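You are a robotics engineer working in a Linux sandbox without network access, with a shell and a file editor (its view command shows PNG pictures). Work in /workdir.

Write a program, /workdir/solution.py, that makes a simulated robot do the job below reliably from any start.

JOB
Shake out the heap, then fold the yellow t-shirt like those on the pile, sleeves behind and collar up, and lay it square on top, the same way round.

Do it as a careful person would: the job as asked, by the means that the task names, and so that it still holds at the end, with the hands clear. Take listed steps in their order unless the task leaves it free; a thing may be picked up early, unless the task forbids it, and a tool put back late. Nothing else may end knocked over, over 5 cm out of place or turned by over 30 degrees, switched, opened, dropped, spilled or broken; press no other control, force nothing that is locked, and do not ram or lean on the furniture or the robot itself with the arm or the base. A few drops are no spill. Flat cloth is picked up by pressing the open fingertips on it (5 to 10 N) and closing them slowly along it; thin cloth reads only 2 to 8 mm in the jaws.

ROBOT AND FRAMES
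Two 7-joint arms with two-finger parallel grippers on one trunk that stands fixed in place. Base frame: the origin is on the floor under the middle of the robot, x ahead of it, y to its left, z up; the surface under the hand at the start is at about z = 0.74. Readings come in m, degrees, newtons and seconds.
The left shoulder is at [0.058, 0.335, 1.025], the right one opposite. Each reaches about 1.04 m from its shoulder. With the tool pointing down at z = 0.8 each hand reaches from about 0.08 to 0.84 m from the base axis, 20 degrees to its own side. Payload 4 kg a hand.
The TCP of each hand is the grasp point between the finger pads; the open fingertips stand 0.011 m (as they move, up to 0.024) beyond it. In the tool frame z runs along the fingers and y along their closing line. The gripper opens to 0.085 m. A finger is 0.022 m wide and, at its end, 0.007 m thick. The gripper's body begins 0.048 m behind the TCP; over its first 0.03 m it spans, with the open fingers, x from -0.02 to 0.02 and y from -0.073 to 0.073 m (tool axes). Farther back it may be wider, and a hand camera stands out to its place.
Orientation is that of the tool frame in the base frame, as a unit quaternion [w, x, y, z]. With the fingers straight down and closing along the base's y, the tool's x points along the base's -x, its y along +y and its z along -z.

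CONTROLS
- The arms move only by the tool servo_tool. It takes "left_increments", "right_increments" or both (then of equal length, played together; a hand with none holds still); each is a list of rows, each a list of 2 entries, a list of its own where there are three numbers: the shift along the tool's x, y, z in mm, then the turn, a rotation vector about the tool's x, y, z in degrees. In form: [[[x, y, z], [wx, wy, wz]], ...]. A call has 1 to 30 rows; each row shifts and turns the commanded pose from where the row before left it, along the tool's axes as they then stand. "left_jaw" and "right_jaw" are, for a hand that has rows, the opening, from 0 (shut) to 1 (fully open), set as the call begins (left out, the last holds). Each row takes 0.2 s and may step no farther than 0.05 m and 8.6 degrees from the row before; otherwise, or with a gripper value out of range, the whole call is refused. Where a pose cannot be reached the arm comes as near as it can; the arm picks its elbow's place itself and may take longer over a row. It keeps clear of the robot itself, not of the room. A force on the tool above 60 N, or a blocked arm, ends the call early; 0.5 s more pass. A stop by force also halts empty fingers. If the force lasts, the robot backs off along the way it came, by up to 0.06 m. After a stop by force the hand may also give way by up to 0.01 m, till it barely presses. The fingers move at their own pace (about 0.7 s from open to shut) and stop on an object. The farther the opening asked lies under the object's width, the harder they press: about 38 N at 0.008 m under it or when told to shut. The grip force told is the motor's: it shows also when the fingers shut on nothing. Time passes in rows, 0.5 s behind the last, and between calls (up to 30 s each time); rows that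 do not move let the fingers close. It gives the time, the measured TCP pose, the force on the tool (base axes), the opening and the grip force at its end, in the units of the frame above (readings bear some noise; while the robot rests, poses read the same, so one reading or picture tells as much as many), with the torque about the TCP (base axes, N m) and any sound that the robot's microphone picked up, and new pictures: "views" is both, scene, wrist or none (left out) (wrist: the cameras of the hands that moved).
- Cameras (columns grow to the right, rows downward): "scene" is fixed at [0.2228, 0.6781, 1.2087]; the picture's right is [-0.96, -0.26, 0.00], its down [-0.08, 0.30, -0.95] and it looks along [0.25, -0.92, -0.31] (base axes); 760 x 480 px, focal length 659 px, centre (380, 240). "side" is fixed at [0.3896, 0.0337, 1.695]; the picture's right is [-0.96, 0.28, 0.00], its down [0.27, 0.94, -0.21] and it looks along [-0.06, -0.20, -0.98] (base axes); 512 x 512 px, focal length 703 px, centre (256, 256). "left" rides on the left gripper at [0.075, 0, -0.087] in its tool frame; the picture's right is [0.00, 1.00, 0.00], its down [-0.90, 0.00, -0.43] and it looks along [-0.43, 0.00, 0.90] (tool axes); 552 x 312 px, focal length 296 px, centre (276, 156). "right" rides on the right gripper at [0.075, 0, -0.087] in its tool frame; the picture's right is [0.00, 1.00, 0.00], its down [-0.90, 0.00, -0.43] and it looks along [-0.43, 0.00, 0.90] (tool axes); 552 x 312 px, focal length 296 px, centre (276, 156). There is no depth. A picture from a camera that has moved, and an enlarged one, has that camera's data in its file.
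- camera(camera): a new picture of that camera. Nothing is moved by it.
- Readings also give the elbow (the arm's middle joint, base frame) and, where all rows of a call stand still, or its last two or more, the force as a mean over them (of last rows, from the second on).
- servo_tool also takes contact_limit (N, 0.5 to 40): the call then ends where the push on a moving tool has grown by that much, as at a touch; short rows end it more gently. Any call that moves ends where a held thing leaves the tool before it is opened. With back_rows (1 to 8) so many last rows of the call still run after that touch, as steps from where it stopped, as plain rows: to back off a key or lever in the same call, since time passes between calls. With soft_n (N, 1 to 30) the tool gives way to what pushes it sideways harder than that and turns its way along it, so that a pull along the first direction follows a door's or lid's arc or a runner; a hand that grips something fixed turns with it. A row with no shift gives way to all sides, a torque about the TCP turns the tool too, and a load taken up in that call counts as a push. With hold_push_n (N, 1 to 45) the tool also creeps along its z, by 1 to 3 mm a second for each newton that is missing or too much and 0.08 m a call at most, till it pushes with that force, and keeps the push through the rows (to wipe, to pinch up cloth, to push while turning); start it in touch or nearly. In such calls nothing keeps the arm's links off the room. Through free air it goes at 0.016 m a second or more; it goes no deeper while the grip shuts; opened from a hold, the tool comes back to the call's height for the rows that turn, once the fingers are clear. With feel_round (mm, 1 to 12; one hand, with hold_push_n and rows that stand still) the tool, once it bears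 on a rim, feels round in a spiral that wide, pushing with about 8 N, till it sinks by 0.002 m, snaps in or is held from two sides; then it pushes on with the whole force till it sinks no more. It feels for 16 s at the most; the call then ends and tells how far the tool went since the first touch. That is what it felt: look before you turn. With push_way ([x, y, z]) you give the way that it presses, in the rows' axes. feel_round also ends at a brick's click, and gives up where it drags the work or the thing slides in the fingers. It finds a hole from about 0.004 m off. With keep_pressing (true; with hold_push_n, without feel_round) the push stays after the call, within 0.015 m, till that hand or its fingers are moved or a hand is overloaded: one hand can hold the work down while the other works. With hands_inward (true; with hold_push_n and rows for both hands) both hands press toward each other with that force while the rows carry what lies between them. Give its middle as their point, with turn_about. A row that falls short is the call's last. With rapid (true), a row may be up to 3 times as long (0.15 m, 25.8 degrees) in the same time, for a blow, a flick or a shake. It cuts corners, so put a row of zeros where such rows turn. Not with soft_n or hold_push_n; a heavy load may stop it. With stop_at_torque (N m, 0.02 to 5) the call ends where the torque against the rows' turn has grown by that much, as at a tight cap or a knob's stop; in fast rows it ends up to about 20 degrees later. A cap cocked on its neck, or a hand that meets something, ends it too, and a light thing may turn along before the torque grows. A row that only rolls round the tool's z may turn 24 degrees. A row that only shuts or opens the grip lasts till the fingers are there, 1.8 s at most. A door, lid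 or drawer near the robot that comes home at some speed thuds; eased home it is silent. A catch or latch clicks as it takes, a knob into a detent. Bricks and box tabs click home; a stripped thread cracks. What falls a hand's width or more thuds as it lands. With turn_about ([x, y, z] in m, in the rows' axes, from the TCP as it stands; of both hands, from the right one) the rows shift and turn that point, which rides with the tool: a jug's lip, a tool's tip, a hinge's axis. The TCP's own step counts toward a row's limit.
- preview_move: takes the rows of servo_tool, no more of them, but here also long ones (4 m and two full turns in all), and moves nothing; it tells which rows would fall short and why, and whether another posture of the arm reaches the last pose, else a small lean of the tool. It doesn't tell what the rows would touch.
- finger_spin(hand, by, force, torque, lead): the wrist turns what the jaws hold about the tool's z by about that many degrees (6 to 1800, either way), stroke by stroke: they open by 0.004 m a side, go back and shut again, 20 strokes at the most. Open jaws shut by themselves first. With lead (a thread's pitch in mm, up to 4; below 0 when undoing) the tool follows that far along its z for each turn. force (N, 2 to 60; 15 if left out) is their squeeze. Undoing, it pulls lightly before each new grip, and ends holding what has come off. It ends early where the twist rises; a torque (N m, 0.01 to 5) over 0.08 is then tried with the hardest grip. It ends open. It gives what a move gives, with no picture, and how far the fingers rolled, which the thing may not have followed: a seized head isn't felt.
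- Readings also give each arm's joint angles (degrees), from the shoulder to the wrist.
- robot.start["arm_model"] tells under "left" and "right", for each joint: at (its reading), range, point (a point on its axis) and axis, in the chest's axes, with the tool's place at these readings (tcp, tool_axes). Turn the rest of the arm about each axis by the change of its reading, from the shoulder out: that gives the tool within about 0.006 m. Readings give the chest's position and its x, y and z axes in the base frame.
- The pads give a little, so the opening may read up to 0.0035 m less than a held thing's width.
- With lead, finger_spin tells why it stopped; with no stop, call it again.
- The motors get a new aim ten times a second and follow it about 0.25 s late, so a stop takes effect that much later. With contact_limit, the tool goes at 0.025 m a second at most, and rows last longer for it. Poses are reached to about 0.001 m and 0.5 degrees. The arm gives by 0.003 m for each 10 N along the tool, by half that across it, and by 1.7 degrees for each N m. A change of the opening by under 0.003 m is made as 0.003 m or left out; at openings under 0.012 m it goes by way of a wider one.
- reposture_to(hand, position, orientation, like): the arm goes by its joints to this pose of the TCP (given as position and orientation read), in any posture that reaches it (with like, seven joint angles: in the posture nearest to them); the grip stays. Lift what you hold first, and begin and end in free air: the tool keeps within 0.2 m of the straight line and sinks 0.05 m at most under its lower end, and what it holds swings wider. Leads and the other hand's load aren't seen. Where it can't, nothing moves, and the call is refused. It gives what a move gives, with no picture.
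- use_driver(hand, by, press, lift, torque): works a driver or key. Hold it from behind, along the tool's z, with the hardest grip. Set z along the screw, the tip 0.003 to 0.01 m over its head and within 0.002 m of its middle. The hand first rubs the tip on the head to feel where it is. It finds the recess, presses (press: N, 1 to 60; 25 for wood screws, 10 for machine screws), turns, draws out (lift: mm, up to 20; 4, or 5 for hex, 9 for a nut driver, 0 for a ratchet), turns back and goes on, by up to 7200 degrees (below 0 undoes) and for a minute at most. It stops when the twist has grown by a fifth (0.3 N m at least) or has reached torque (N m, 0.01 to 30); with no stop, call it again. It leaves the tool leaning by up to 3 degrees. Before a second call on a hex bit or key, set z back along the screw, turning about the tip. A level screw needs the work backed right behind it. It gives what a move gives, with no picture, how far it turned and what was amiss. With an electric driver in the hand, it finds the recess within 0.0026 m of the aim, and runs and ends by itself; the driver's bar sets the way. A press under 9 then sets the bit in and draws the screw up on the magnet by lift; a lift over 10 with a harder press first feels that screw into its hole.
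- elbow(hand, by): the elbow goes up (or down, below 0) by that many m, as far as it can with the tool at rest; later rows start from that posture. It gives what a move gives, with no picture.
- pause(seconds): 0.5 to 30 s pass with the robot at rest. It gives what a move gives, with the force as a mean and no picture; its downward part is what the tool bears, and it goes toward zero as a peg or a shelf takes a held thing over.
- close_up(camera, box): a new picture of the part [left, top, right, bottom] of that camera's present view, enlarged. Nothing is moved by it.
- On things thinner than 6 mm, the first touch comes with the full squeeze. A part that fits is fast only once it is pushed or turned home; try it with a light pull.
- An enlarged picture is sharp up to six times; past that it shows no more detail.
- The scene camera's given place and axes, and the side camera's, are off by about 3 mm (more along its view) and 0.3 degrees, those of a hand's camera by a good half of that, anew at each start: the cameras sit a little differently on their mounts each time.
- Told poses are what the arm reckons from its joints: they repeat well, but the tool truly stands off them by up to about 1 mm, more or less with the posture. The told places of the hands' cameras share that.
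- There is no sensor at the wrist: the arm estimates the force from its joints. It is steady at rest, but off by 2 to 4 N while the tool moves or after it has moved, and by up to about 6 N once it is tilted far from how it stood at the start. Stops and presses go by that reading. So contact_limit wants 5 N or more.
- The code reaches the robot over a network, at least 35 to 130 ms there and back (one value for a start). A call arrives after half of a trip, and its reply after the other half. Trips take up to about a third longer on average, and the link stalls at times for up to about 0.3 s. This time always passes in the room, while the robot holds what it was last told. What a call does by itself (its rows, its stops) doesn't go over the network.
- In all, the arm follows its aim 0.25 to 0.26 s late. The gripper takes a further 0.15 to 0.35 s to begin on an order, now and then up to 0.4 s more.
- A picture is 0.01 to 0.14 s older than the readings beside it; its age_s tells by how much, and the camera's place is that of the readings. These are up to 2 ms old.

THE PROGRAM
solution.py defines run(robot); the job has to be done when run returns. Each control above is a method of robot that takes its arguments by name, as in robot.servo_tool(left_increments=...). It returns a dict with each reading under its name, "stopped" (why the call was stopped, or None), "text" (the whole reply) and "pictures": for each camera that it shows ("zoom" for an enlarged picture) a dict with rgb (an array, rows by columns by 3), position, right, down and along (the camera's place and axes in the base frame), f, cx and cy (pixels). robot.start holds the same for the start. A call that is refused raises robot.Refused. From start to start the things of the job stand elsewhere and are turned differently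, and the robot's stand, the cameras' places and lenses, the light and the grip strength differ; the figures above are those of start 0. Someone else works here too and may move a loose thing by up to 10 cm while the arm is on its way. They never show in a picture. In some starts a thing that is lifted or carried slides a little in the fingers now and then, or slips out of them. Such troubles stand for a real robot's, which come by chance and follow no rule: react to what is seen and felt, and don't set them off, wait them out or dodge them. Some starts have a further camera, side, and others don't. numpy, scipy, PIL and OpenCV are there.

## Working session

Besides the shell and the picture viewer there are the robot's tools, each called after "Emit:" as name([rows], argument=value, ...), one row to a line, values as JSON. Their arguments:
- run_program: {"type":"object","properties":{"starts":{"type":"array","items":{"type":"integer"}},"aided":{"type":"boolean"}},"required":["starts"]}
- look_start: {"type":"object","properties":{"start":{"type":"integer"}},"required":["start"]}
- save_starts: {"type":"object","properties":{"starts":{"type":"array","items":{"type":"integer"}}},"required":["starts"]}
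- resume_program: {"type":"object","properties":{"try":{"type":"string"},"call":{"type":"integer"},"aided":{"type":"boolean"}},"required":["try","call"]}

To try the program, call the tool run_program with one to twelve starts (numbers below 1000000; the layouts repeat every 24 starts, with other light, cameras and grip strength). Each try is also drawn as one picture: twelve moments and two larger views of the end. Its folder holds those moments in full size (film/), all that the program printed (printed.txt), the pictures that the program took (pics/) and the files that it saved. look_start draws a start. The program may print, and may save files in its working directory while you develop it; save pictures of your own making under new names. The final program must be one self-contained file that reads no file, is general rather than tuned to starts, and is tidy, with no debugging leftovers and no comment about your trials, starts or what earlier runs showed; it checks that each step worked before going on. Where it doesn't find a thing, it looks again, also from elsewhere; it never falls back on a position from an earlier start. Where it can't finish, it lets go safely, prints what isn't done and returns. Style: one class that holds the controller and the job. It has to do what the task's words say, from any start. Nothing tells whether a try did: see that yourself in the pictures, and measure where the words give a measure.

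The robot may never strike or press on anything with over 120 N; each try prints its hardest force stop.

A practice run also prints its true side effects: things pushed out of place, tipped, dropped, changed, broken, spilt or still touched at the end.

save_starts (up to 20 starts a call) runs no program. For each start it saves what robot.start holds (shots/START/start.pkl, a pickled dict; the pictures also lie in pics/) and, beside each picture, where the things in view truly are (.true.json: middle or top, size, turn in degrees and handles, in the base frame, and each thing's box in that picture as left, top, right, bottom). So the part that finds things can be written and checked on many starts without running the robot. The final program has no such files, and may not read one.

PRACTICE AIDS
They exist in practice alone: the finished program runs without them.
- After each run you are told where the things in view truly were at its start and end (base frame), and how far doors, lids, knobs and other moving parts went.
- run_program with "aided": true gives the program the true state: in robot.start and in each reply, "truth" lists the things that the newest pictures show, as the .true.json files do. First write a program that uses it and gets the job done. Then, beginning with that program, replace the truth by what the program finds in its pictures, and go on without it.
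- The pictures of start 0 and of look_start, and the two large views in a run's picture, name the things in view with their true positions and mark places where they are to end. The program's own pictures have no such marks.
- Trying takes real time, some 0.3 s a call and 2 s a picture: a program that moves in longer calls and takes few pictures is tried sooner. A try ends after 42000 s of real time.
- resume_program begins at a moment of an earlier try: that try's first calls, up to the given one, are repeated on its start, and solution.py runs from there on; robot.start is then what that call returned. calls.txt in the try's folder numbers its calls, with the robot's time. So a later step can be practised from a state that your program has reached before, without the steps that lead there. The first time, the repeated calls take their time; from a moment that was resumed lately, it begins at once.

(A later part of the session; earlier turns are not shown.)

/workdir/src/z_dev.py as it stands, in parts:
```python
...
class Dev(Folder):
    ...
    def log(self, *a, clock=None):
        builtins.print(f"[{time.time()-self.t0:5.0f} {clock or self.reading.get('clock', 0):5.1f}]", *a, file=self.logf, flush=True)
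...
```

View /workdir/v/m18.png

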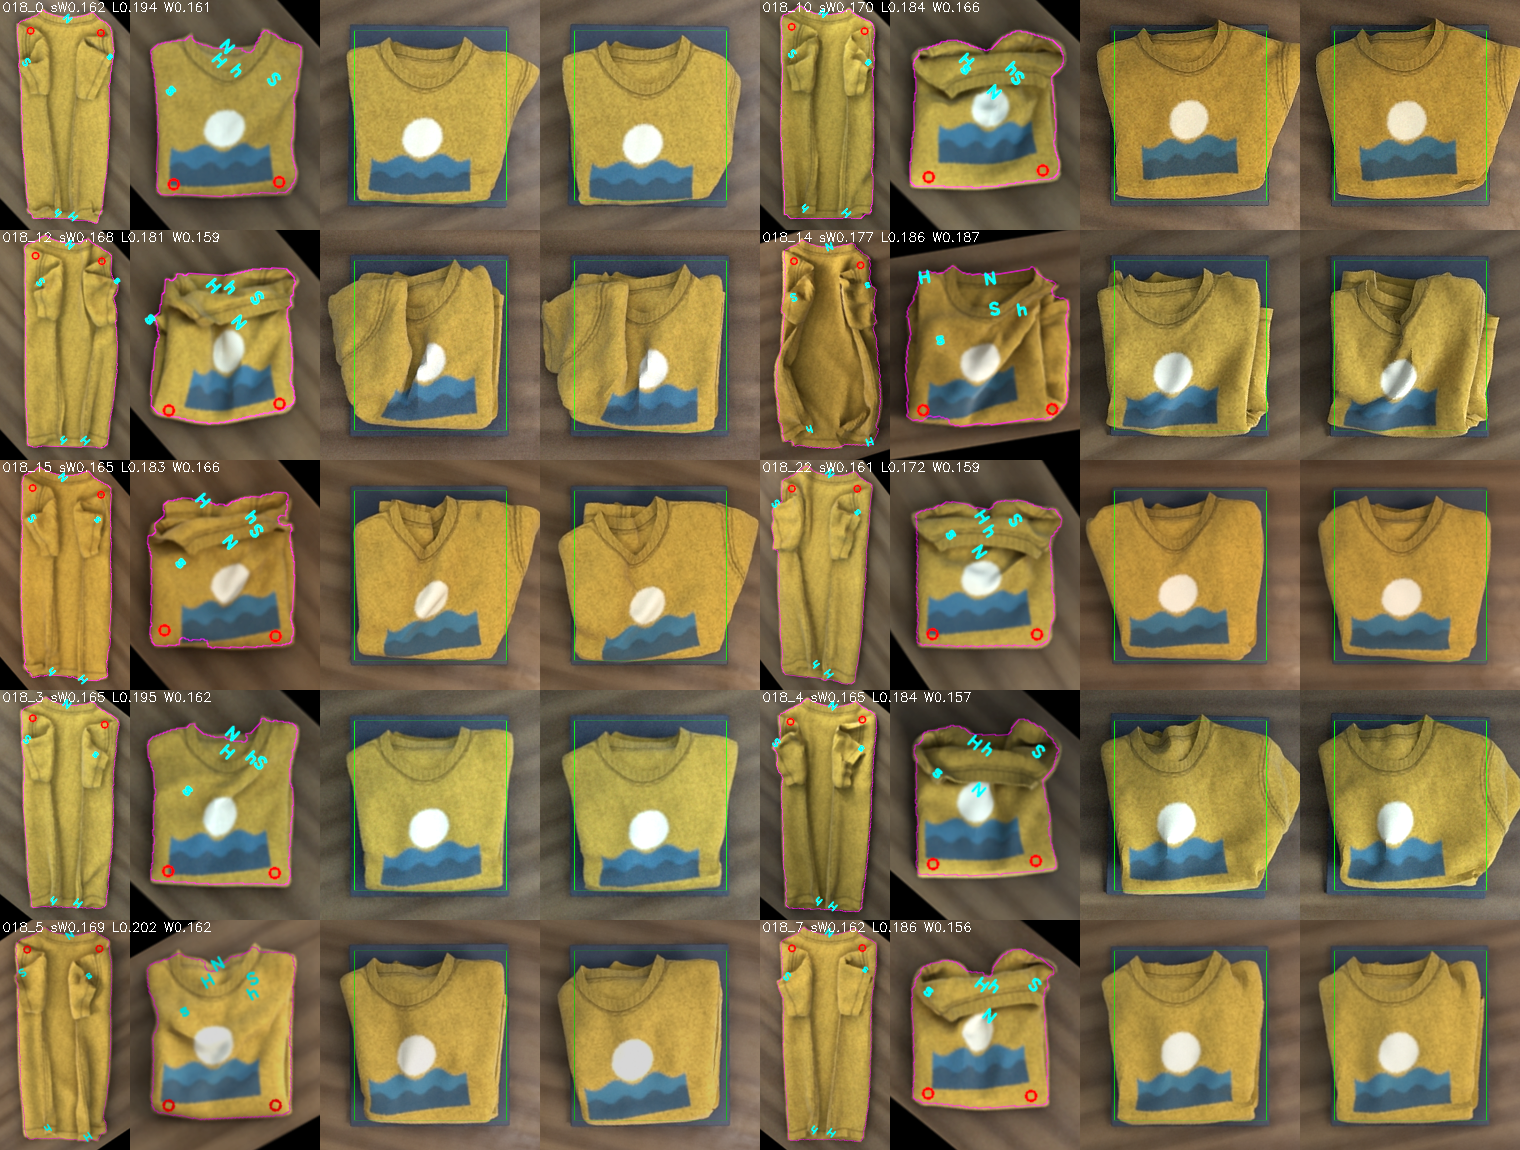

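View /workdir/v/m13.png

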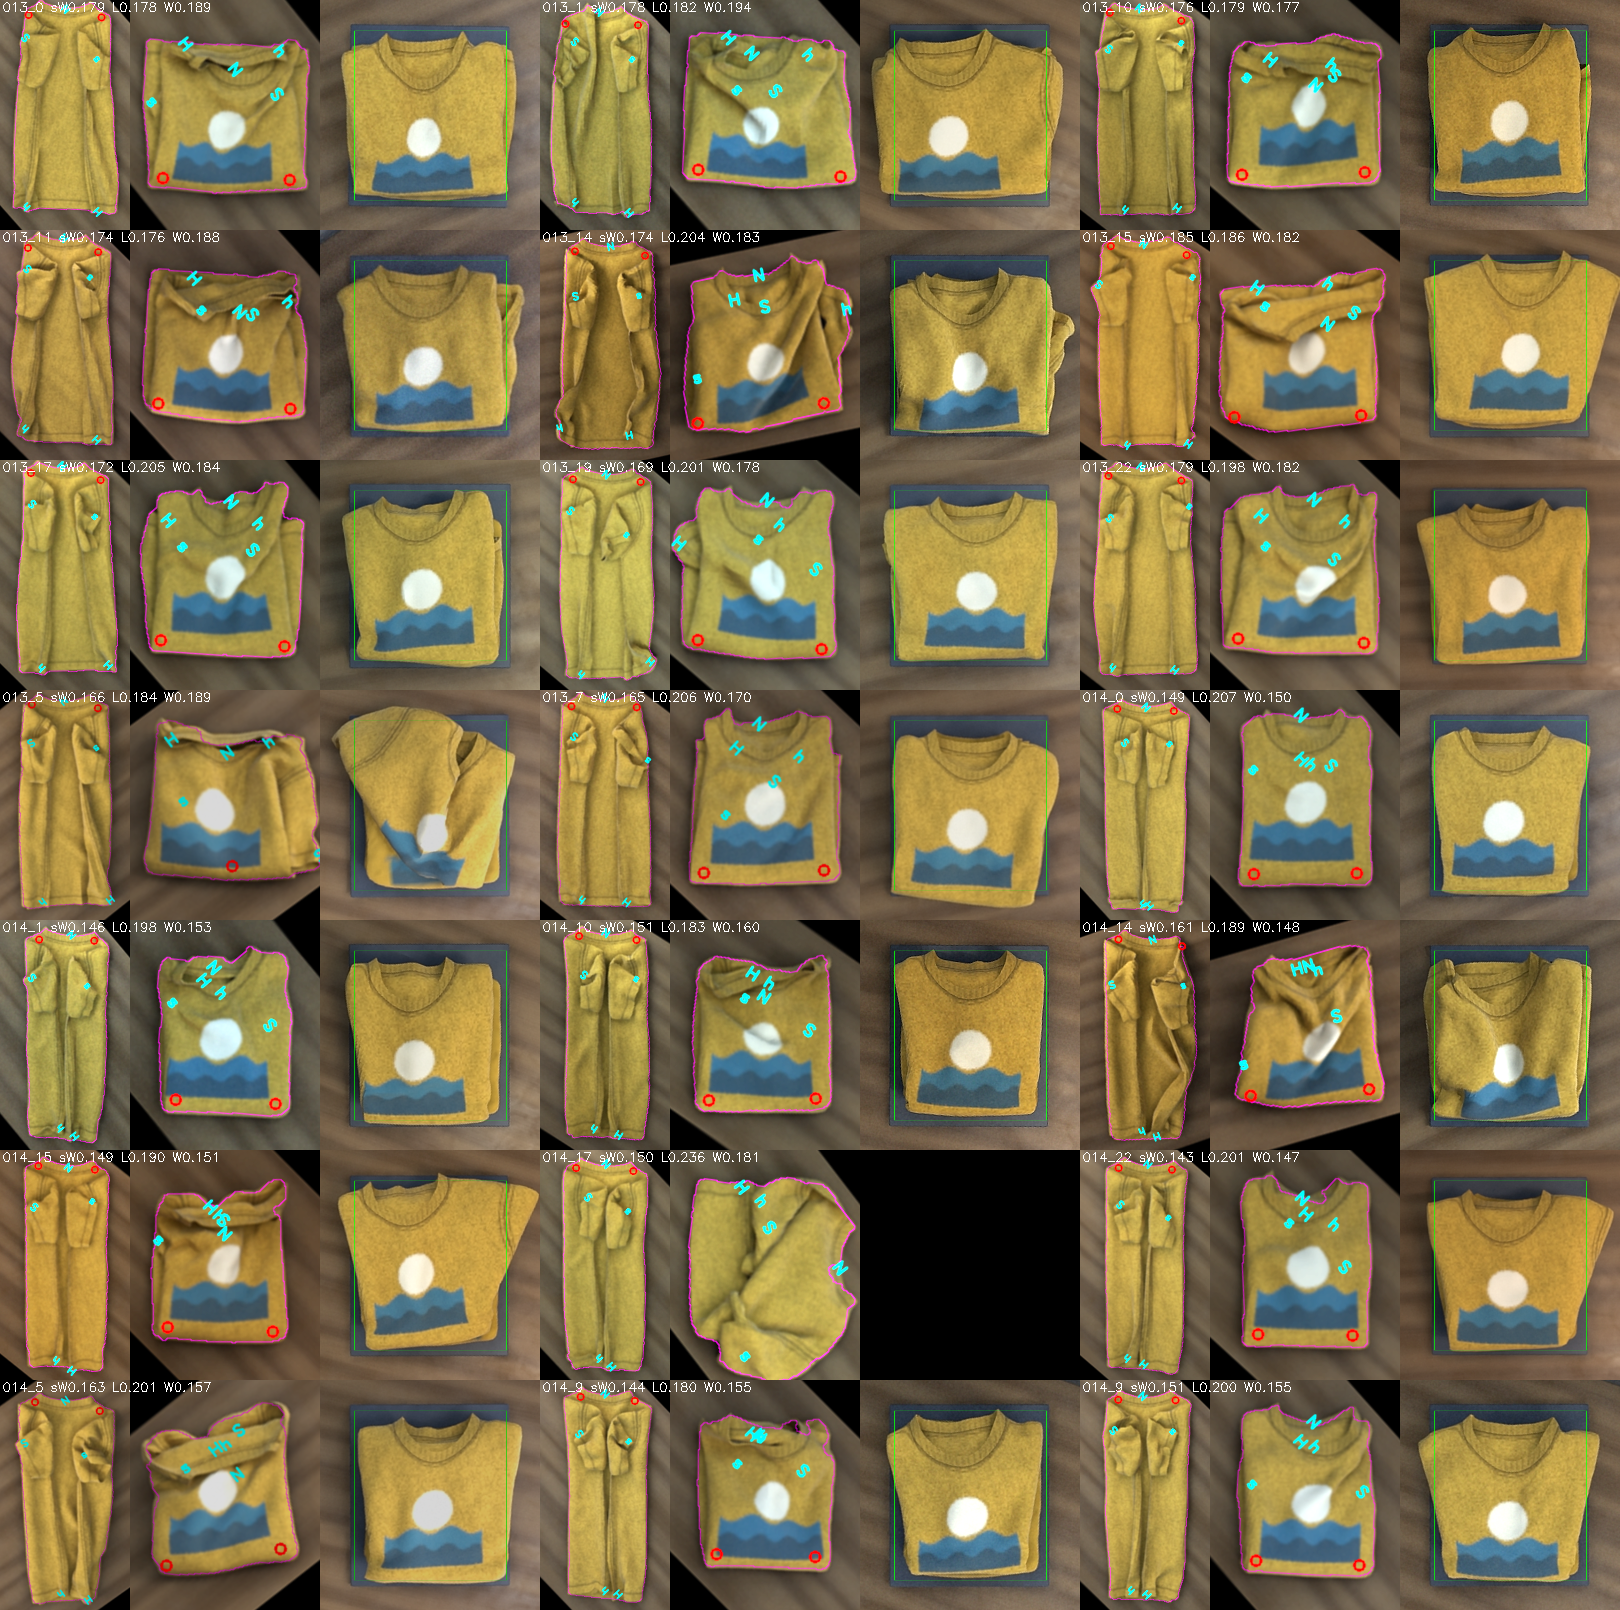

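```bash
cd /workdir; for v in src_v1 src_v2 src_v3 src_v4 src_v5 src_v6 src_v7; do echo == $v; ls -la --time-style=+%d_%H:%M $v | sed -n 4,5p; grep -n "def fold_side" -A22 $v/*.py | grep -i -E "points|sleeve|marks|crease" | cut -c1-220 | head -8; done; for b in 009 010 011 012; do ls -d runs/${b}_* | tr '\n' ' '; echo; done; grep -h "NOTE variant" runs/018_*/log.txt
```

```text
== src_v1
-rw-r--r--  1 agent agent  2814 28_16:09 a_head.py
-rw-r--r--  1 agent agent  8572 28_16:09 b_motion.py
== src_v2
-rw-r--r--  1 agent agent  5966 28_19:13 a_head.py
-rw-r--r--  1 agent agent 13813 28_19:13 b_motion.py
src_v2/d_job.py-158-        """Fold the hem's corner and the sleeve of one side onto the back."""
src_v2/d_job.py-159-        out, crease = side * across(shirt.up), self.pile.width / 2 - 0.003
src_v2/d_job.py-163-            beyond = view["shirt"] & zone & (side * aside > crease + 0.016)
src_v2/d_job.py-171-            goal = edge - 2 * out * (side * shirt.local(edge)[1] - crease)
src_v2/d_job.py-172-            self.show(f"pre_{part}", view, view["shirt"], [edge, goal], [Rectangle(shirt.middle, shirt.up, shirt.length, 2 * crease).corners()])
== src_v3
-rw-r--r--  1 agent agent  6022 28_22:02 a_head.py
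-rw-r--r--  1 agent agent 13859 28_22:02 b_motion.py
src_v3/d_job.py-164-        """Lift the shirt along one side's crease and lay it down to and fro, so that both sleeves come to lie behind."""
src_v3/d_job.py-166-        points, along, crease = self.grip_side_crease(view, shirt, side, place)
src_v3/d_job.py-167-        flap = SLEEVE_SPAN / 2 - crease
src_v3/d_job.py-172-        high = 2 * crease + flap + 0.05
src_v3/d_job.py-173-        start = line(flap - crease + 0.03)
src_v3/d_job.py-174-        self.lead([(line(crease - 0.1, shirt), 0.14)] + self.swing(line(crease - 0.14, shirt), (start[LEFT] + start[RIGHT]) / 2, bearing(start), (high - 0.05, high)))
src_v3/d_job.py-176-        turn, over = 2 * crease + self.V["z_height"], self.V["z_over"]
src_v3/d_job.py-177-        self.lead([(start, high - 0.03), (line(-crease - over), turn)], 0.025)
== src_v4
-rw-r--r--  1 agent agent  7544 28_22:28 a_head.py
-rw-r--r--  1 agent agent 17311 28_22:28 b_motion.py
src_v4/d_job.py-187-        """Fold one side with its sleeve onto the back, then whatever still sticks out beyond the crease."""
src_v4/d_job.py-188-        crease, out = self.pile.width / 2 + SIDE_ALLOWANCE, side * across(shirt.up)
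src_v4/d_job.py-195-                self.turn_over(choices, shirt.point(0, side * crease), -out, SIDE_BITE)
src_v4/d_job.py-202-            if ((MAP[view["shirt"]] - shirt.middle) @ out).max() < crease + 0.012:
src_v4/z_dev.py-51-    def share_out(self, points, closing, goals):
src_v4/z_dev.py-53-        if len(points) == 2 and sys._getframe(1).f_code.co_name in self.V.get("one_hand", ()): return None
src_v4/z_dev.py-54-        return super().share_out(points, closing, goals)
src_v4/z_dev.py-55-    def plan_grips(self, points, closing, goals):
== src_v5
-rw-r--r--  1 agent agent  7835 29_07:18 a_head.py
-rw-r--r--  1 agent agent 18276 29_07:18 b_motion.py
src_v5/d_job.py-200-        """Fold one side onto the back by the hem's corner and the sleeve, then whatever still sticks out beyond the pile's width."""
src_v5/d_job.py-202-        marks = [0.018 - shirt.length / 2, shirt.length / 2 - ARMHOLE]
src_v5/d_job.py-203-        crease = np.c_[marks, side * (half - np.array([HEM_TUCK, ARMHOLE_TUCK]))]
src_v5/d_job.py-204-        marks = marks[::ORDER]
src_v5/d_job.py-207-            if marks:
src_v5/d_job.py-208-                points = [shirt.point(at, side * min((side * aside[abs(along - at) < 0.008]).max() - SIDE_BITE / 2, shirt.width / 2 + SLEEVE_GRIP))
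src_v5/d_job.py-209-                          for at in marks]
src_v5/d_job.py-211-                points = [tip(view["shirt"], side * across(shirt.up), 0.006) - side * across(shirt.up) * (SIDE_BITE / 2 - 0.002)]
== src_v6
-rw-r--r--  1 agent agent  8523 29_11:07 a_head.py
-rw-r--r--  1 agent agent 18935 29_11:07 b_motion.py
src_v6/d_job.py-201-        """Fold one side onto the back by the hem's corner and the sleeve, then whatever still sticks out beyond the pile's width."""
src_v6/d_job.py-203-        marks = [0.018 - shirt.length / 2, shirt.length / 2 - ARMHOLE]
src_v6/d_job.py-204-        crease = np.c_[marks, side * (half + np.array([HEM_ALLOWANCE, ARMHOLE_ALLOWANCE]))]
src_v6/d_job.py-207-            if marks:
src_v6/d_job.py-208-                points = [shirt.point(at, side * min((side * aside[abs(along - at) < 0.008]).max() - SIDE_BITE / 2, shirt.width / 2 + SLEEVE_GRIP))
src_v6/d_job.py-209-                          for at in marks]
src_v6/d_job.py-211-                points = [tip(view["shirt"], side * across(shirt.up), 0.006) - side * across(shirt.up) * (SIDE_BITE / 2 - 0.002)]
src_v6/d_job.py-216-            low, high = shirt.points(crease)
== src_v7
-rw-r--r--  1 agent agent  9179 29_13:43 a_head.py
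-rw-r--r--  1 agent agent 19265 29_13:43 b_motion.py
src_v7/d_job.py-207-        """Fold one side onto the back by the hem's corner and the sleeve, then whatever still sticks out beyond the pile's width."""
src_v7/d_job.py-209-        marks = [0.018 - shirt.length / 2, shirt.length / 2 - ARMHOLE]
src_v7/d_job.py-210-        crease = np.c_[marks, side * (half + np.array([HEM_ALLOWANCE, ARMHOLE_ALLOWANCE]))]
src_v7/d_job.py-213-            if marks:
src_v7/d_job.py-214-                points = [shirt.point(at, side * min((side * aside[abs(along - at) < 0.008]).max() - SIDE_BITE / 2, shirt.width / 2 + SLEEVE_GRIP))
src_v7/d_job.py-215-                          for at in marks]
src_v7/d_job.py-217-                points = [tip(view["shirt"], side * across(shirt.up), 0.006) - side * across(shirt.up) * (SIDE_BITE / 2 - 0.002)]
src_v7/d_job.py-222-            low, high = shirt.points(crease)
runs/009_start11 runs/009_start12 runs/009_start13 runs/009_start16 runs/009_start18 runs/009_start2 runs/009_start21 runs/009_start22 runs/009_start3 runs/009_start4 runs/009_start6 runs/009_start8 
runs/010_start12 runs/010_start13 runs/010_start14 runs/010_start16 runs/010_start18 runs/010_start2 runs/010_start21 runs/010_start3 runs/010_start4 runs/010_start5 runs/010_start6 runs/010_start8 
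runs/011_start12 runs/011_start13 runs/011_start16 runs/011_start2 runs/011_start3 runs/011_start4 runs/011_start6 runs/011_start8 
runs/012_start12 runs/012_start13 runs/012_start16 runs/012_start18 runs/012_start2 runs/012_start21 runs/012_start3 runs/012_start4 runs/012_start6 runs/012_start8 
[    0   0.0] NOTE variant {'attempts': 1, 'SLEEVE_GRIP': 0.017, 'HALF_ROLLS': (0, 0), 'CREASE_SHIFT': 0, 'relay': [(0, 0)]}
[    0   0.0] NOTE variant {'attempts': 1, 'SLEEVE_GRIP': 0.042, 'HALF_ROLLS': (0, 0), 'CREASE_SHIFT': 0.007, 'relay': [(0, 14)]}
[    0   0.0] NOTE variant {'attempts': 1, 'SLEEVE_GRIP': 0.017, 'HALF_ROLLS': (0, 40), 'CREASE_SHIFT': 0.007, 'relay': [(0, 0)]}
[    0   0.0] NOTE variant {'attempts': 1, 'SLEEVE_GRIP': 0.042, 'HALF_ROLLS': (0, 0), 'CREASE_SHIFT': 0.007, 'relay': [(0, 14)]}
[    0   0.0] NOTE variant {'attempts': 1, 'SLEEVE_GRIP': 0.042, 'HALF_ROLLS': (0, 40), 'CREASE_SHIFT': 0.007, 'relay': [(0.02, 0)]}
[    0   0.0] NOTE variant {'attempts': 1, 'SLEEVE_GRIP': 0.042, 'HALF_ROLLS': (0, 0), 'CREASE_SHIFT': 0.007, 'relay': [(0, 0)]}
[    0   0.0] NOTE variant {'attempts': 1, 'SLEEVE_GRIP': 0.042, 'HALF_ROLLS': (0, 0), 'CREASE_SHIFT': 0, 'relay': [(0, 14)]}
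[    0   0.0] NOTE variant {'attempts': 1, 'SLEEVE_GRIP': 0.042, 'HALF_ROLLS': (0, 0), 'CREASE_SHIFT': 0, 'relay': [(0.02, 0)]}
[    0   0.0] NOTE variant {'attempts': 1, 'SLEEVE_GRIP': 0.017, 'HALF_ROLLS': (0, 40), 'CREASE_SHIFT': 0, 'relay': [(0, 14)]}
[    0   0.0] NOTE variant {'attempts': 1, 'SLEEVE_GRIP': 0.042, 'HALF_ROLLS': (0, 0), 'CREASE_SHIFT': 0, 'relay': [(0.02, 0)]}
[    0   0.0] NOTE variant {'attempts': 1, 'SLEEVE_GRIP': 0.042, 'HALF_ROLLS': (0, 40), 'CREASE_SHIFT': 0, 'relay': [(0, 0)]}
[    0   0.0] NOTE variant {'attempts': 1, 'SLEEVE_GRIP': 0.017, 'HALF_ROLLS': (0, 0), 'CREASE_SHIFT': 0.007, 'relay': [(0.02, 0)]}
```

```bash
cd /workdir; python3 - <<'E'
import cv2,glob,numpy as np
fs=sorted(glob.glob('runs/018_*/c1_hang.jpg'))
ims=[]
for f in fs:
    i=cv2.imread(f); hsv=cv2.cvtColor(i,cv2.COLOR_BGR2HSV)
    m=((hsv[...,0]>17)&(hsv[...,0]<35)&(hsv[...,1]>150)&(hsv[...,2]>60)).astype(np.uint8)
    m=cv2.morphologyEx(m,cv2.MORPH_OPEN,np.ones((5,5)))
    ys,xs=np.nonzero(m)
    c=(float(np.median(xs)),float(np.median(ys))) if len(xs) else (380.,240.)
    o=cv2.resize(cv2.getRectSubPix(i,(220,220),c),(330,330),interpolation=cv2.INTER_CUBIC)
    o=np.clip(o*min(2.0,230/np.percentile(o[...,2],98)),0,255).astype(np.uint8)
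    cv2.putText(o,f[5:-12],(2,12),0,.45,(255,255,255),1); ims.append(o)
ims+=[ims[0]*0]*(-len(ims)%5)
cv2.imwrite('v/m.png',np.vstack([np.hstack(ims[i:i+5]) for i in range(0,len(ims),5)]))
E
```

```text
(no output)
```

View /workdir/v/m.png

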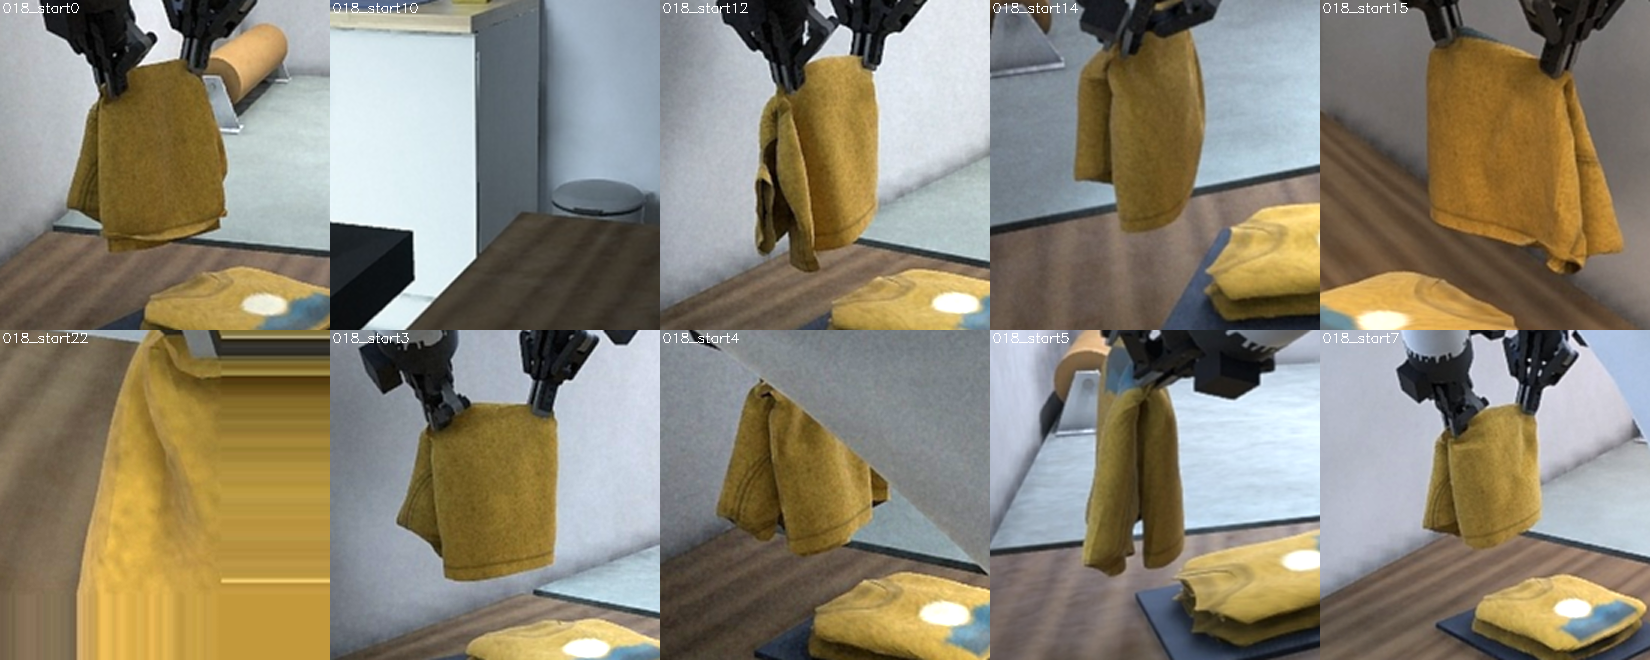

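```bash
cd /workdir; ls runs/012_start12 runs/010_start12 runs/009_start12; grep -h "variant" runs/012_*/log.txt runs/011_*/log.txt| cut -c1-200; sed -n 183,206p src_v4/d_job.py; N=1 python3 ba.py '012_*' '011_*' '015_*'
```

```text
runs/009_start12:
calls.txt
film.png
k01_heap.pkl
k03_spread_sS.pkl
k05_spread_Hh.pkl
k07_spread_sH.pkl
k10_side0.pkl
k12_side1.pkl
log.txt
printed.txt
r02_heap.png
r04_spread_sS.png
r06_spread_Hh.png
r08_spread_sH.png
r09_pre0.png
r11_pre1.png
r13_prehalf.png
s02_heap.png
s04_spread_sS.png
s06_spread_Hh.png
s08_spread_sH.png
s09_pre0.png
s11_pre1.png
s13_prehalf.png
solution.py

runs/010_start12:
calls.txt
film.png
k03_flat.pkl
log.txt
printed.txt
r01_corners.png
r02_hem.png
s01_corners.png
s02_hem.png
solution.py

runs/012_start12:
calls.txt
film.png
log.txt
printed.txt
r01_look.png
r02_corners.png
r03_look.png
r04_corners.png
r05_look.png
r06_corners.png
r07_look.png
r08_corners.png
s01_look.png
s02_corners.png
s03_look.png
s04_corners.png
s05_look.png
s06_corners.png
s07_look.png
s08_corners.png
solution.py
                   for angle in np.linspace(0, np.pi, 7 + int(max(radius.values()) / 0.025))[1:]])
        self.let_go(0.012 * way)

    def fold_side(self, view, shirt, side):
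        """Fold one side with its sleeve onto the back, then whatever still sticks out beyond the crease."""
        crease, out = self.pile.width / 2 + SIDE_ALLOWANCE, side * across(shirt.up)
        along, aside = shirt.local(MAP[view["shirt"]])
        armhole, corner = (shirt.point(at, side * min((side * aside[abs(along - at) < 0.005]).max() - SIDE_BITE / 2, shirt.width / 2 + 0.017))
                           for at in (shirt.length / 2 - ARMHOLE, 0.018 - shirt.length / 2))
        choices = [[armhole, corner], [armhole]]
        for _ in range(4):
            try:
                self.turn_over(choices, shirt.point(0, side * crease), -out, SIDE_BITE)
            except Setback as setback:
                print("Looking at the side anew:", setback)
                self.let_go()
            before, view = view, self.look()
            shirt = self.follow(shirt, before["shirt"], view["shirt"], lambda along, aside: side * aside < 0.06)
            out = side * across(shirt.up)
            if ((MAP[view["shirt"]] - shirt.middle) @ out).max() < crease + 0.012:
                return view, shirt
            choices = [[tip(view["shirt"], out, 0.006) - out * (SIDE_BITE / 2 - 0.002)]]
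        raise Setback("a side does not stay folded")
```

View /workdir/v/m15.png

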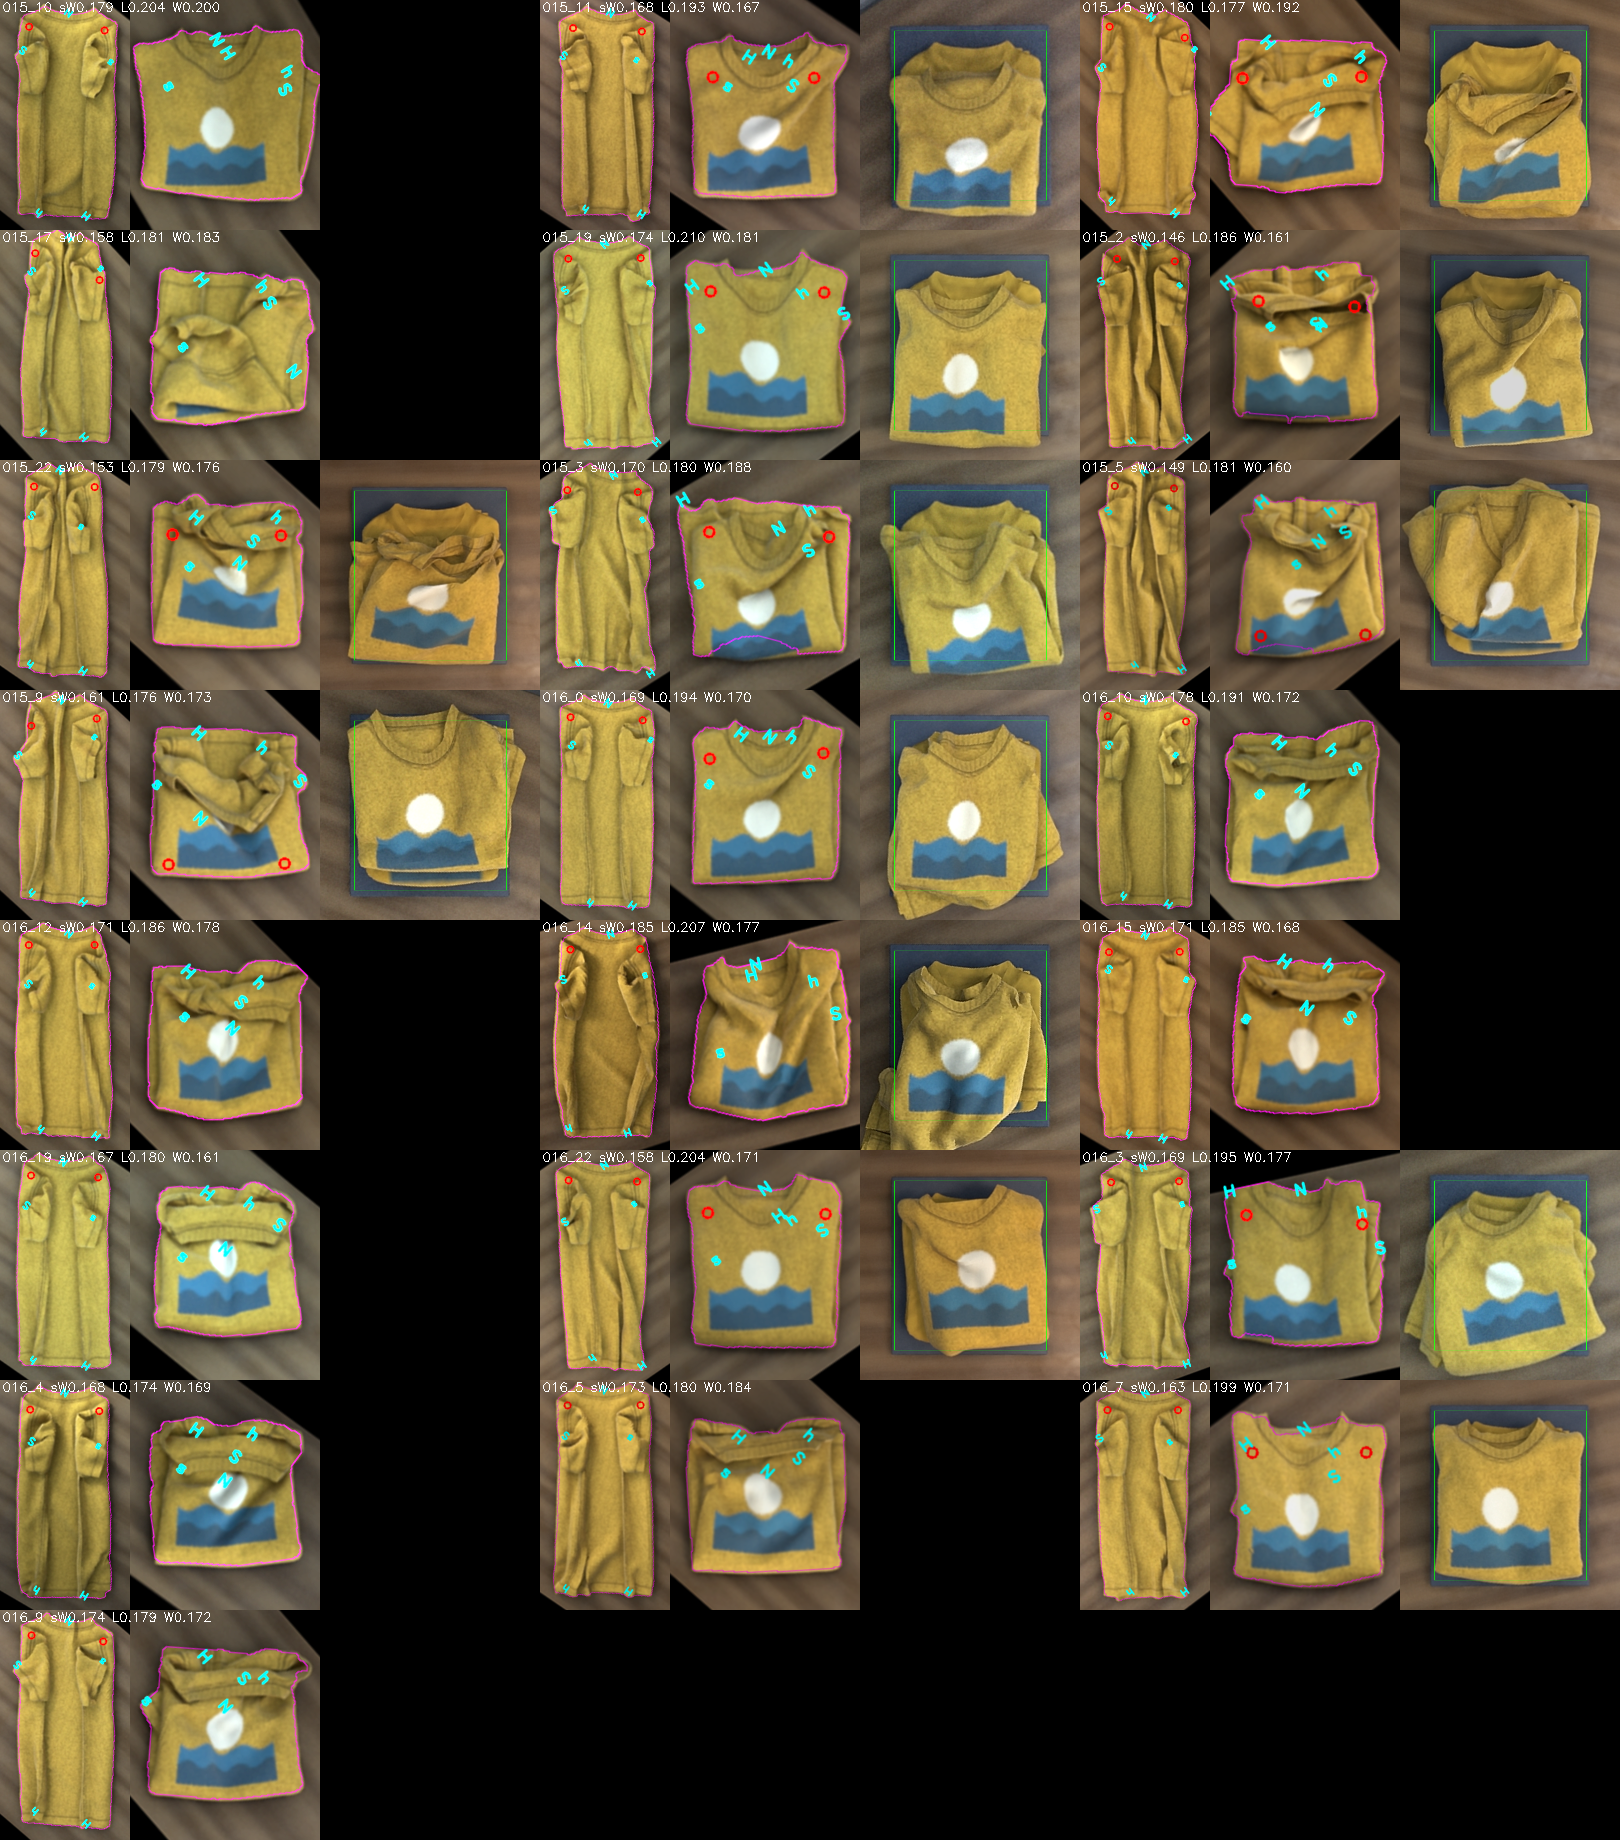

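```bash
cd /workdir; python3 - <<'E'
import re,glob,cv2,numpy as np
cells=[]
for d in ['018_start3','018_start7','018_start15','018_start9','018_start19','018_start14']:
    d='runs/'+d; k=None; row=[]; h=None
    for l in open(d+'/log.txt'):
        m=re.search(r'TRUTH (\d+) ',l)
        if m: k=int(m.group(1))
        m=re.search(r'NOTE flat R\(\[.*?\] (\S+) ',l)
        if m: h=float(m.group(1)); k0=k
    for j in range(3):
        i=cv2.imread(f'{d}/s{k0+j:02d}.png'); M=cv2.getRotationMatrix2D((270.,270.),-h,0.62); M[:,2]+=np.array([150,140])-270
        o=cv2.warpAffine(i,M,(290,280),flags=cv2.INTER_AREA); o=np.clip(o*min(2.0,215/np.percentile(o[...,2],97)),0,255).astype(np.uint8)
        cv2.putText(o,f'{d[5:]} {h}',(2,11),0,.42,(255,255,255),1); row.append(o)
    cells.append(np.hstack(row))
cv2.imwrite('v/m.png',np.vstack([np.hstack(cells[i:i+2]) for i in range(0,6,2)]))
E
```

```text
(no output)
```

View /workdir/v/m.png

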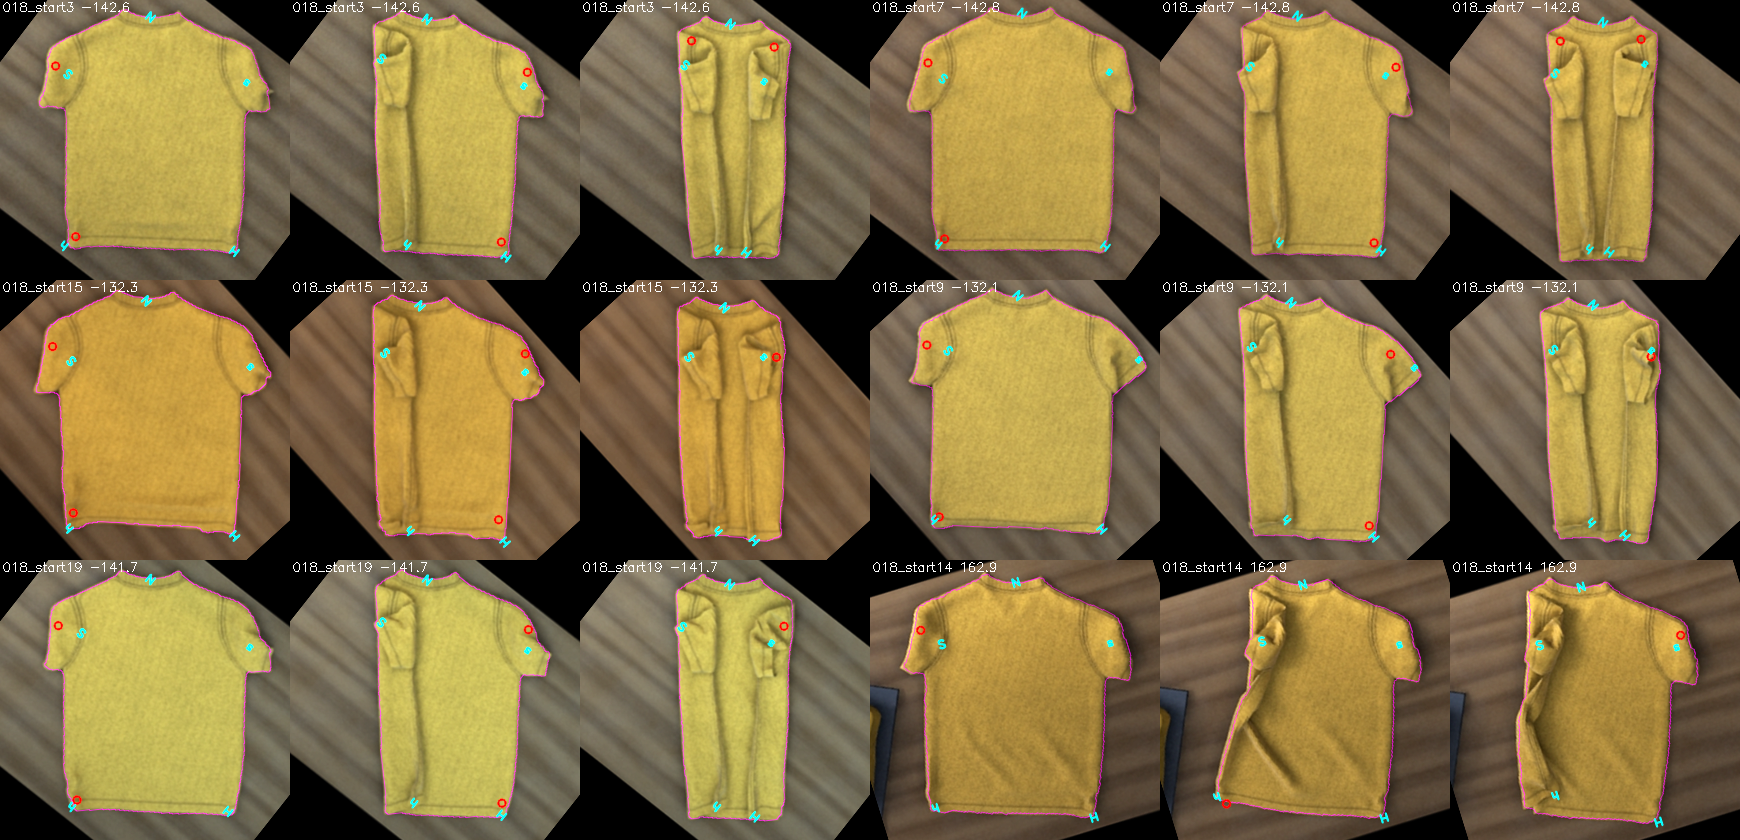

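```bash
cd /workdir; cat mk_run.sh; cat mk_mock.py | head -80; cat pf2.py | head -40; cat off.py
```

```text
timeout 570 python3 mk_mock.py "$@" 2>&1 | cut -c1-220 | awk '/^IK/{n++; if(n<2)print; next}{print $0, (n?"(IK x" n ")":""); n=0}'
import sys,os,pickle,numpy as np,cv2,json,glob
sys.path.insert(0,'/workdir'); os.chdir('/workdir')
from mock import *
import solution as S, off
def poly(R,P):
    m=np.zeros(S.MAP.shape[:2],np.uint8); cv2.fillPoly(m,[np.array([S.cell_of(R.point(*p))[::-1] for p in P]).round().astype(np.int32)],1)
    return dict(shirt=m>0,blue=m>9,image=np.dstack([m*200]*3))
def tee(R,sides=()):
    h=R.length/2
    full=[(-h,.143),(h-.155,.145),(h-.16,.185),(h-.095,.21),(h-.05,.145),(h,.05),(h-.01,0)]; st=[(-h,.087),(h-.02,.087),(h,.05),(h-.01,0)]
    return poly(R,(st if 1 in sides else full)+[(a,-b) for a,b in (st if -1 in sides else full)[::-1]])
GEO={5:(.36,-.782,.286),14:(.41,-.238,.824),4:(.362,-.48,.58),16:(.36,-.584,.482),21:(.214,-.532,.534),6:(.21,-.534,.538),13:(.212,-.586,.484),12:(.262,-.482,.58),8:(.312,-.456,.532),0:(.21,-.53,.53),1:(.21,-.53,.53),11:(.26,-.53,.53),15:(.21,-.48,.48),20:(.26,-.484,.584),23:(.262,-.584,.486),17:(.26,-.48,.48),10:(.26,-.5,.5),9:(.31,-.6,.45),19:(.36,-.48,.48),22:(.36,-.53,.53)}
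GEO.update({7:(.36,-.478,.582),10:(.264,-.482,.582),11:(.214,-.536,.534),15:(.26,-.482,.576),17:(.214,-.486,.58),19:(.36,-.484,.582),22:(.314,-.538,.534)})
for s in map(int,sys.argv[1:]):
    os.chdir('/workdir'); m=Mock([]); m.render=lambda h:{}; T=off.true_pile(s); near,right,left=GEO.get(s,(.31,-.53,.53))
    heap=[t for f in glob.glob(f'shots/{s}/pics/*.true.json') for t in json.load(open(f))['things'] if t['name']=='yellow t-shirt'][0]
    os.makedirs('/tmp/mock',exist_ok=True); os.chdir('/tmp/mock')
    d=S.Dev(m); d.V={}; n=[0]; low=[9,None]; wall=[-9]
    send=d.send
    def spy(poses,*a,**k):
        for h,seq in poses.items():
            for p,R in seq:
                b=p+R.apply(S.HAND_BALLS[1:,:3]); r=S.HAND_BALLS[1:,3]; g=np.maximum(b[:,2]-r-0.789,T.outside(b[:,:2])-r).min(); g=min(g,(b[:,2]-r-.74).min()+.01)
                if g<low[0]: low[:]=g,(n[0],h)
                wall[:]=max(tuple(wall),((b[:,0]+r).max()-near-.572,n[0]))
        return send(poses,*a,**k)
    d.send=spy; d.snap=lambda n:None
    def survey():
        d.withdraw(); d.near,d.far,d.right_end,d.left_end,d.pile,d.pile_top=near,near+.572,right,left,T._replace(length=.186,width=.174),.789
        hand='left' if T.middle[1]>.1 else 'right'; d.picture_over(T.middle+[0,.16 if T.middle[1]<S.SHOULDER[hand][1] else -.16],hand); d.picture_over(T.middle); d.choose_places()
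    d.survey=survey; d.measure_pile=lambda p:None; d.lies_square=lambda:bool(d.picture_over(T.middle)) or d.V.update(carried=1) or True
    second=lambda:S.Rectangle(np.array([d.near+.17,d.work_y]),S.direction(177),.385,.285)
    def look():
        y=d.work_y; hand='left' if y>0 else 'right'; y=np.clip(y,S.SHOULDER[hand][1]-.22,S.SHOULDER[hand][1]+.22)
        d.picture_from(hand,(np.array([max(d.near+0.075,0.32),y,1.32]),180.0*S.SIDE[hand],(30,0))); n[0]+=1; p=d.flat_place
        who=sys._getframe(1); name=who.f_code.co_name
        if name=='shake_out': v=tee(second()) if n[0]<3 or p is None else tee(p)
        elif name=='fold_side': v=tee(p,((1,) if who.f_locals['side']==1 else (1,-1))[:2 if not who.f_locals['marks'] else -1])
        else: v=tee(S.Rectangle(p.point(-.095+d.drawn,0),-p.up,.2,.17),(1,-1)); v['blue']=v['shirt']
        d.view=v; return v
    oc=np.array(heap['own_corners'])[:,:2]
    d.find_corners=lambda m:[(c+.01*S.unit(c-heap['centre'][:2]),S.unit(c-heap['centre'][:2]),.01) for c in oc[2:]]
    d.follow=lambda fr,*a:fr
    carry=d.carry
    d.by=None; d.flat_place=None; combs=[0]
    def smooth(v,p):
        return True
    d.is_smooth=smooth; spread=d.spread
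    def sp(view,corners,closing,goals,start,hang):
        r=spread(view,corners,closing,goals,start,hang)
        if r and hang>.31: e=np.mean(goals,axis=0); u=S.unit(start-e); d.flat_place=S.Rectangle(e+u*.1925,u,.385,.285)
        return r
    d.spread=sp; bd=d.best_draw
    def bd2(s): d.drawn=bd(s); return d.drawn
    d.best_draw=bd2; d.V.update(eval(os.environ.get('V','{}'))); S.__dict__.update({k:v for k,v in d.V.items() if k.isupper()})
    d.look=look; d.find_collar=lambda v,s:s.points(np.array([[.19,.05],[.19,-.05]])); d.find_hem=lambda v,l=None: None if n[0]==1 else second() if n[0]==2 or d.flat_place is None else d.flat_place
    try: d.work(1); res='ok'
    except Exception as e: import traceback; res=traceback.format_exc()[-160:]
    L=open('log.txt').read().splitlines()
    P=[eval(l.split('PINCH')[1]) for l in L if 'PINCH' in l]
    print(s,res,round(m.clock),d.flat_place and round(S.heading(d.flat_place.up)),len(d.flat_places),'gap',round(low[0],3),low[1],'wall',round(wall[0],3),wall[1],' '.join('/'.join(f"{v[1]}:{v[2]}" for v in p.values()) for p in P),*[l[13:] for l in L if 'PRINT' in l],'BY',d.by,'draw',getattr(d,'drawn',None),*[l[13:60] for l in L if 'NOTE test' in l],sum('NOPLAN' in l for l in L),flush=True)
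import sys,glob,re,cv2,numpy as np
import solution as S
for g in sys.argv[1:]:
  for d in sorted(glob.glob('runs/'+g)):
    k=None
    for l in open(d+'/log.txt'):
        m=re.search(r'TRUTH (\d+) ',l)
        if m: k=int(m.group(1))
        m=re.search(r'NOTE packet fit R\(\[\s*(\S+)\s+(\S+)\s*\] (\S+) L(\S+) W(\S+)\)',l)
        if m:
            x,y,h,L,W=map(float,m.groups()); R=S.Rectangle(np.array([x,y]),S.direction(h),L,W)
            try: z=np.load(f'{d}/s{k:02d}.npz'); mask=z['shirt']; light=z['light'].astype(np.float32); blue=z['blue']
            except Exception as e: continue
            a,b=R.local(S.MAP); inner=S.morph(mask,cv2.MORPH_ERODE,.006)
            base=np.median(light[inner&~blue])
            chest=inner&(a>0.01)&(abs(b)<.06)
            ridge=cv2.morphologyEx(light,cv2.MORPH_BLACKHAT,S.disc(.012))
            tips=[a[mask&(abs(s*b-.045)<.02)].max() for s in (1,-1)]
            dip=min(tips)-min(a[mask&(abs(b-c)<.004)].max() for c in (-.015,0,.015))
            sh=[L/2-a[mask&(abs(s*b-W/2+.012)<.004)].max() for s in (1,-1)]
            print(d[5:].replace('start','').ljust(7),f'L{L:.3f} dip {dip:6.3f} tips {L/2-tips[0]:6.3f} {L/2-tips[1]:6.3f} sh {sh[0]:6.3f} {sh[1]:6.3f} dark {np.mean(light[chest]<base-.35):.3f} {np.mean(light[chest]<base-.5):.3f} ridge {np.mean(ridge[chest]>.25):.3f} {np.mean(ridge[chest]>.35):.3f} {ridge[chest].mean():.3f} sd {light[chest].std():.3f}')
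"""offline: rebuild views of earlier runs"""
import pickle, glob, re, numpy as np, cv2, os
from ortho import load
import solution as S
def folder(run):
    l=[l for l in open(f'/workdir/runs/{run}/log.txt') if 'NOTE' in l and 'R([' in l][0].split('NOTE')[1]
    v=[float(x) for x in re.findall(r'-?\d+\.\d*',l)]
    f=S.Folder.__new__(S.Folder); f.near,f.far,f.right_end,f.left_end=v[:4]
    f.pile=S.Rectangle(np.array(v[4:6]),S.direction(v[6]),v[7],v[8]); f.pile_top=v[9]; f.work_y=v[10]
    x,y=S.MAP[...,0],S.MAP[...,1]; f.on_table=(x>f.near)&(x<f.far)&(y>f.right_end)&(y<f.left_end)
    return f
def looks(run):
    """(number, wide picture, [zooms])"""
    out=[]
    for p in sorted(glob.glob(f'/workdir/runs/{run}/pics/*.png')):
        n=int(os.path.basename(p)[:3])
        if n<8 or 'scene' in p or 'side' in p: continue
        if 'zoom' in p:
            if out: out[-1][2].append(p)
        else: out.append((n,p,[]))
    return out
def fmt(x): return f"R({x.middle.round(3)} {S.heading(x.up):.1f} L{x.length:.3f} W{x.width:.3f})"
def true_pile(s):
    import json
    T=[t for f in glob.glob(f'/workdir/shots/{s%24}/pics/*.true.json') for t in json.load(open(f))['things'] if 'folded' in t['name']]
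    p=max(T,key=lambda t:t['centre'][2]); return S.Rectangle(np.array(p['centre'][:2]),S.direction(p['yaw']+90),0.199,0.18)
```

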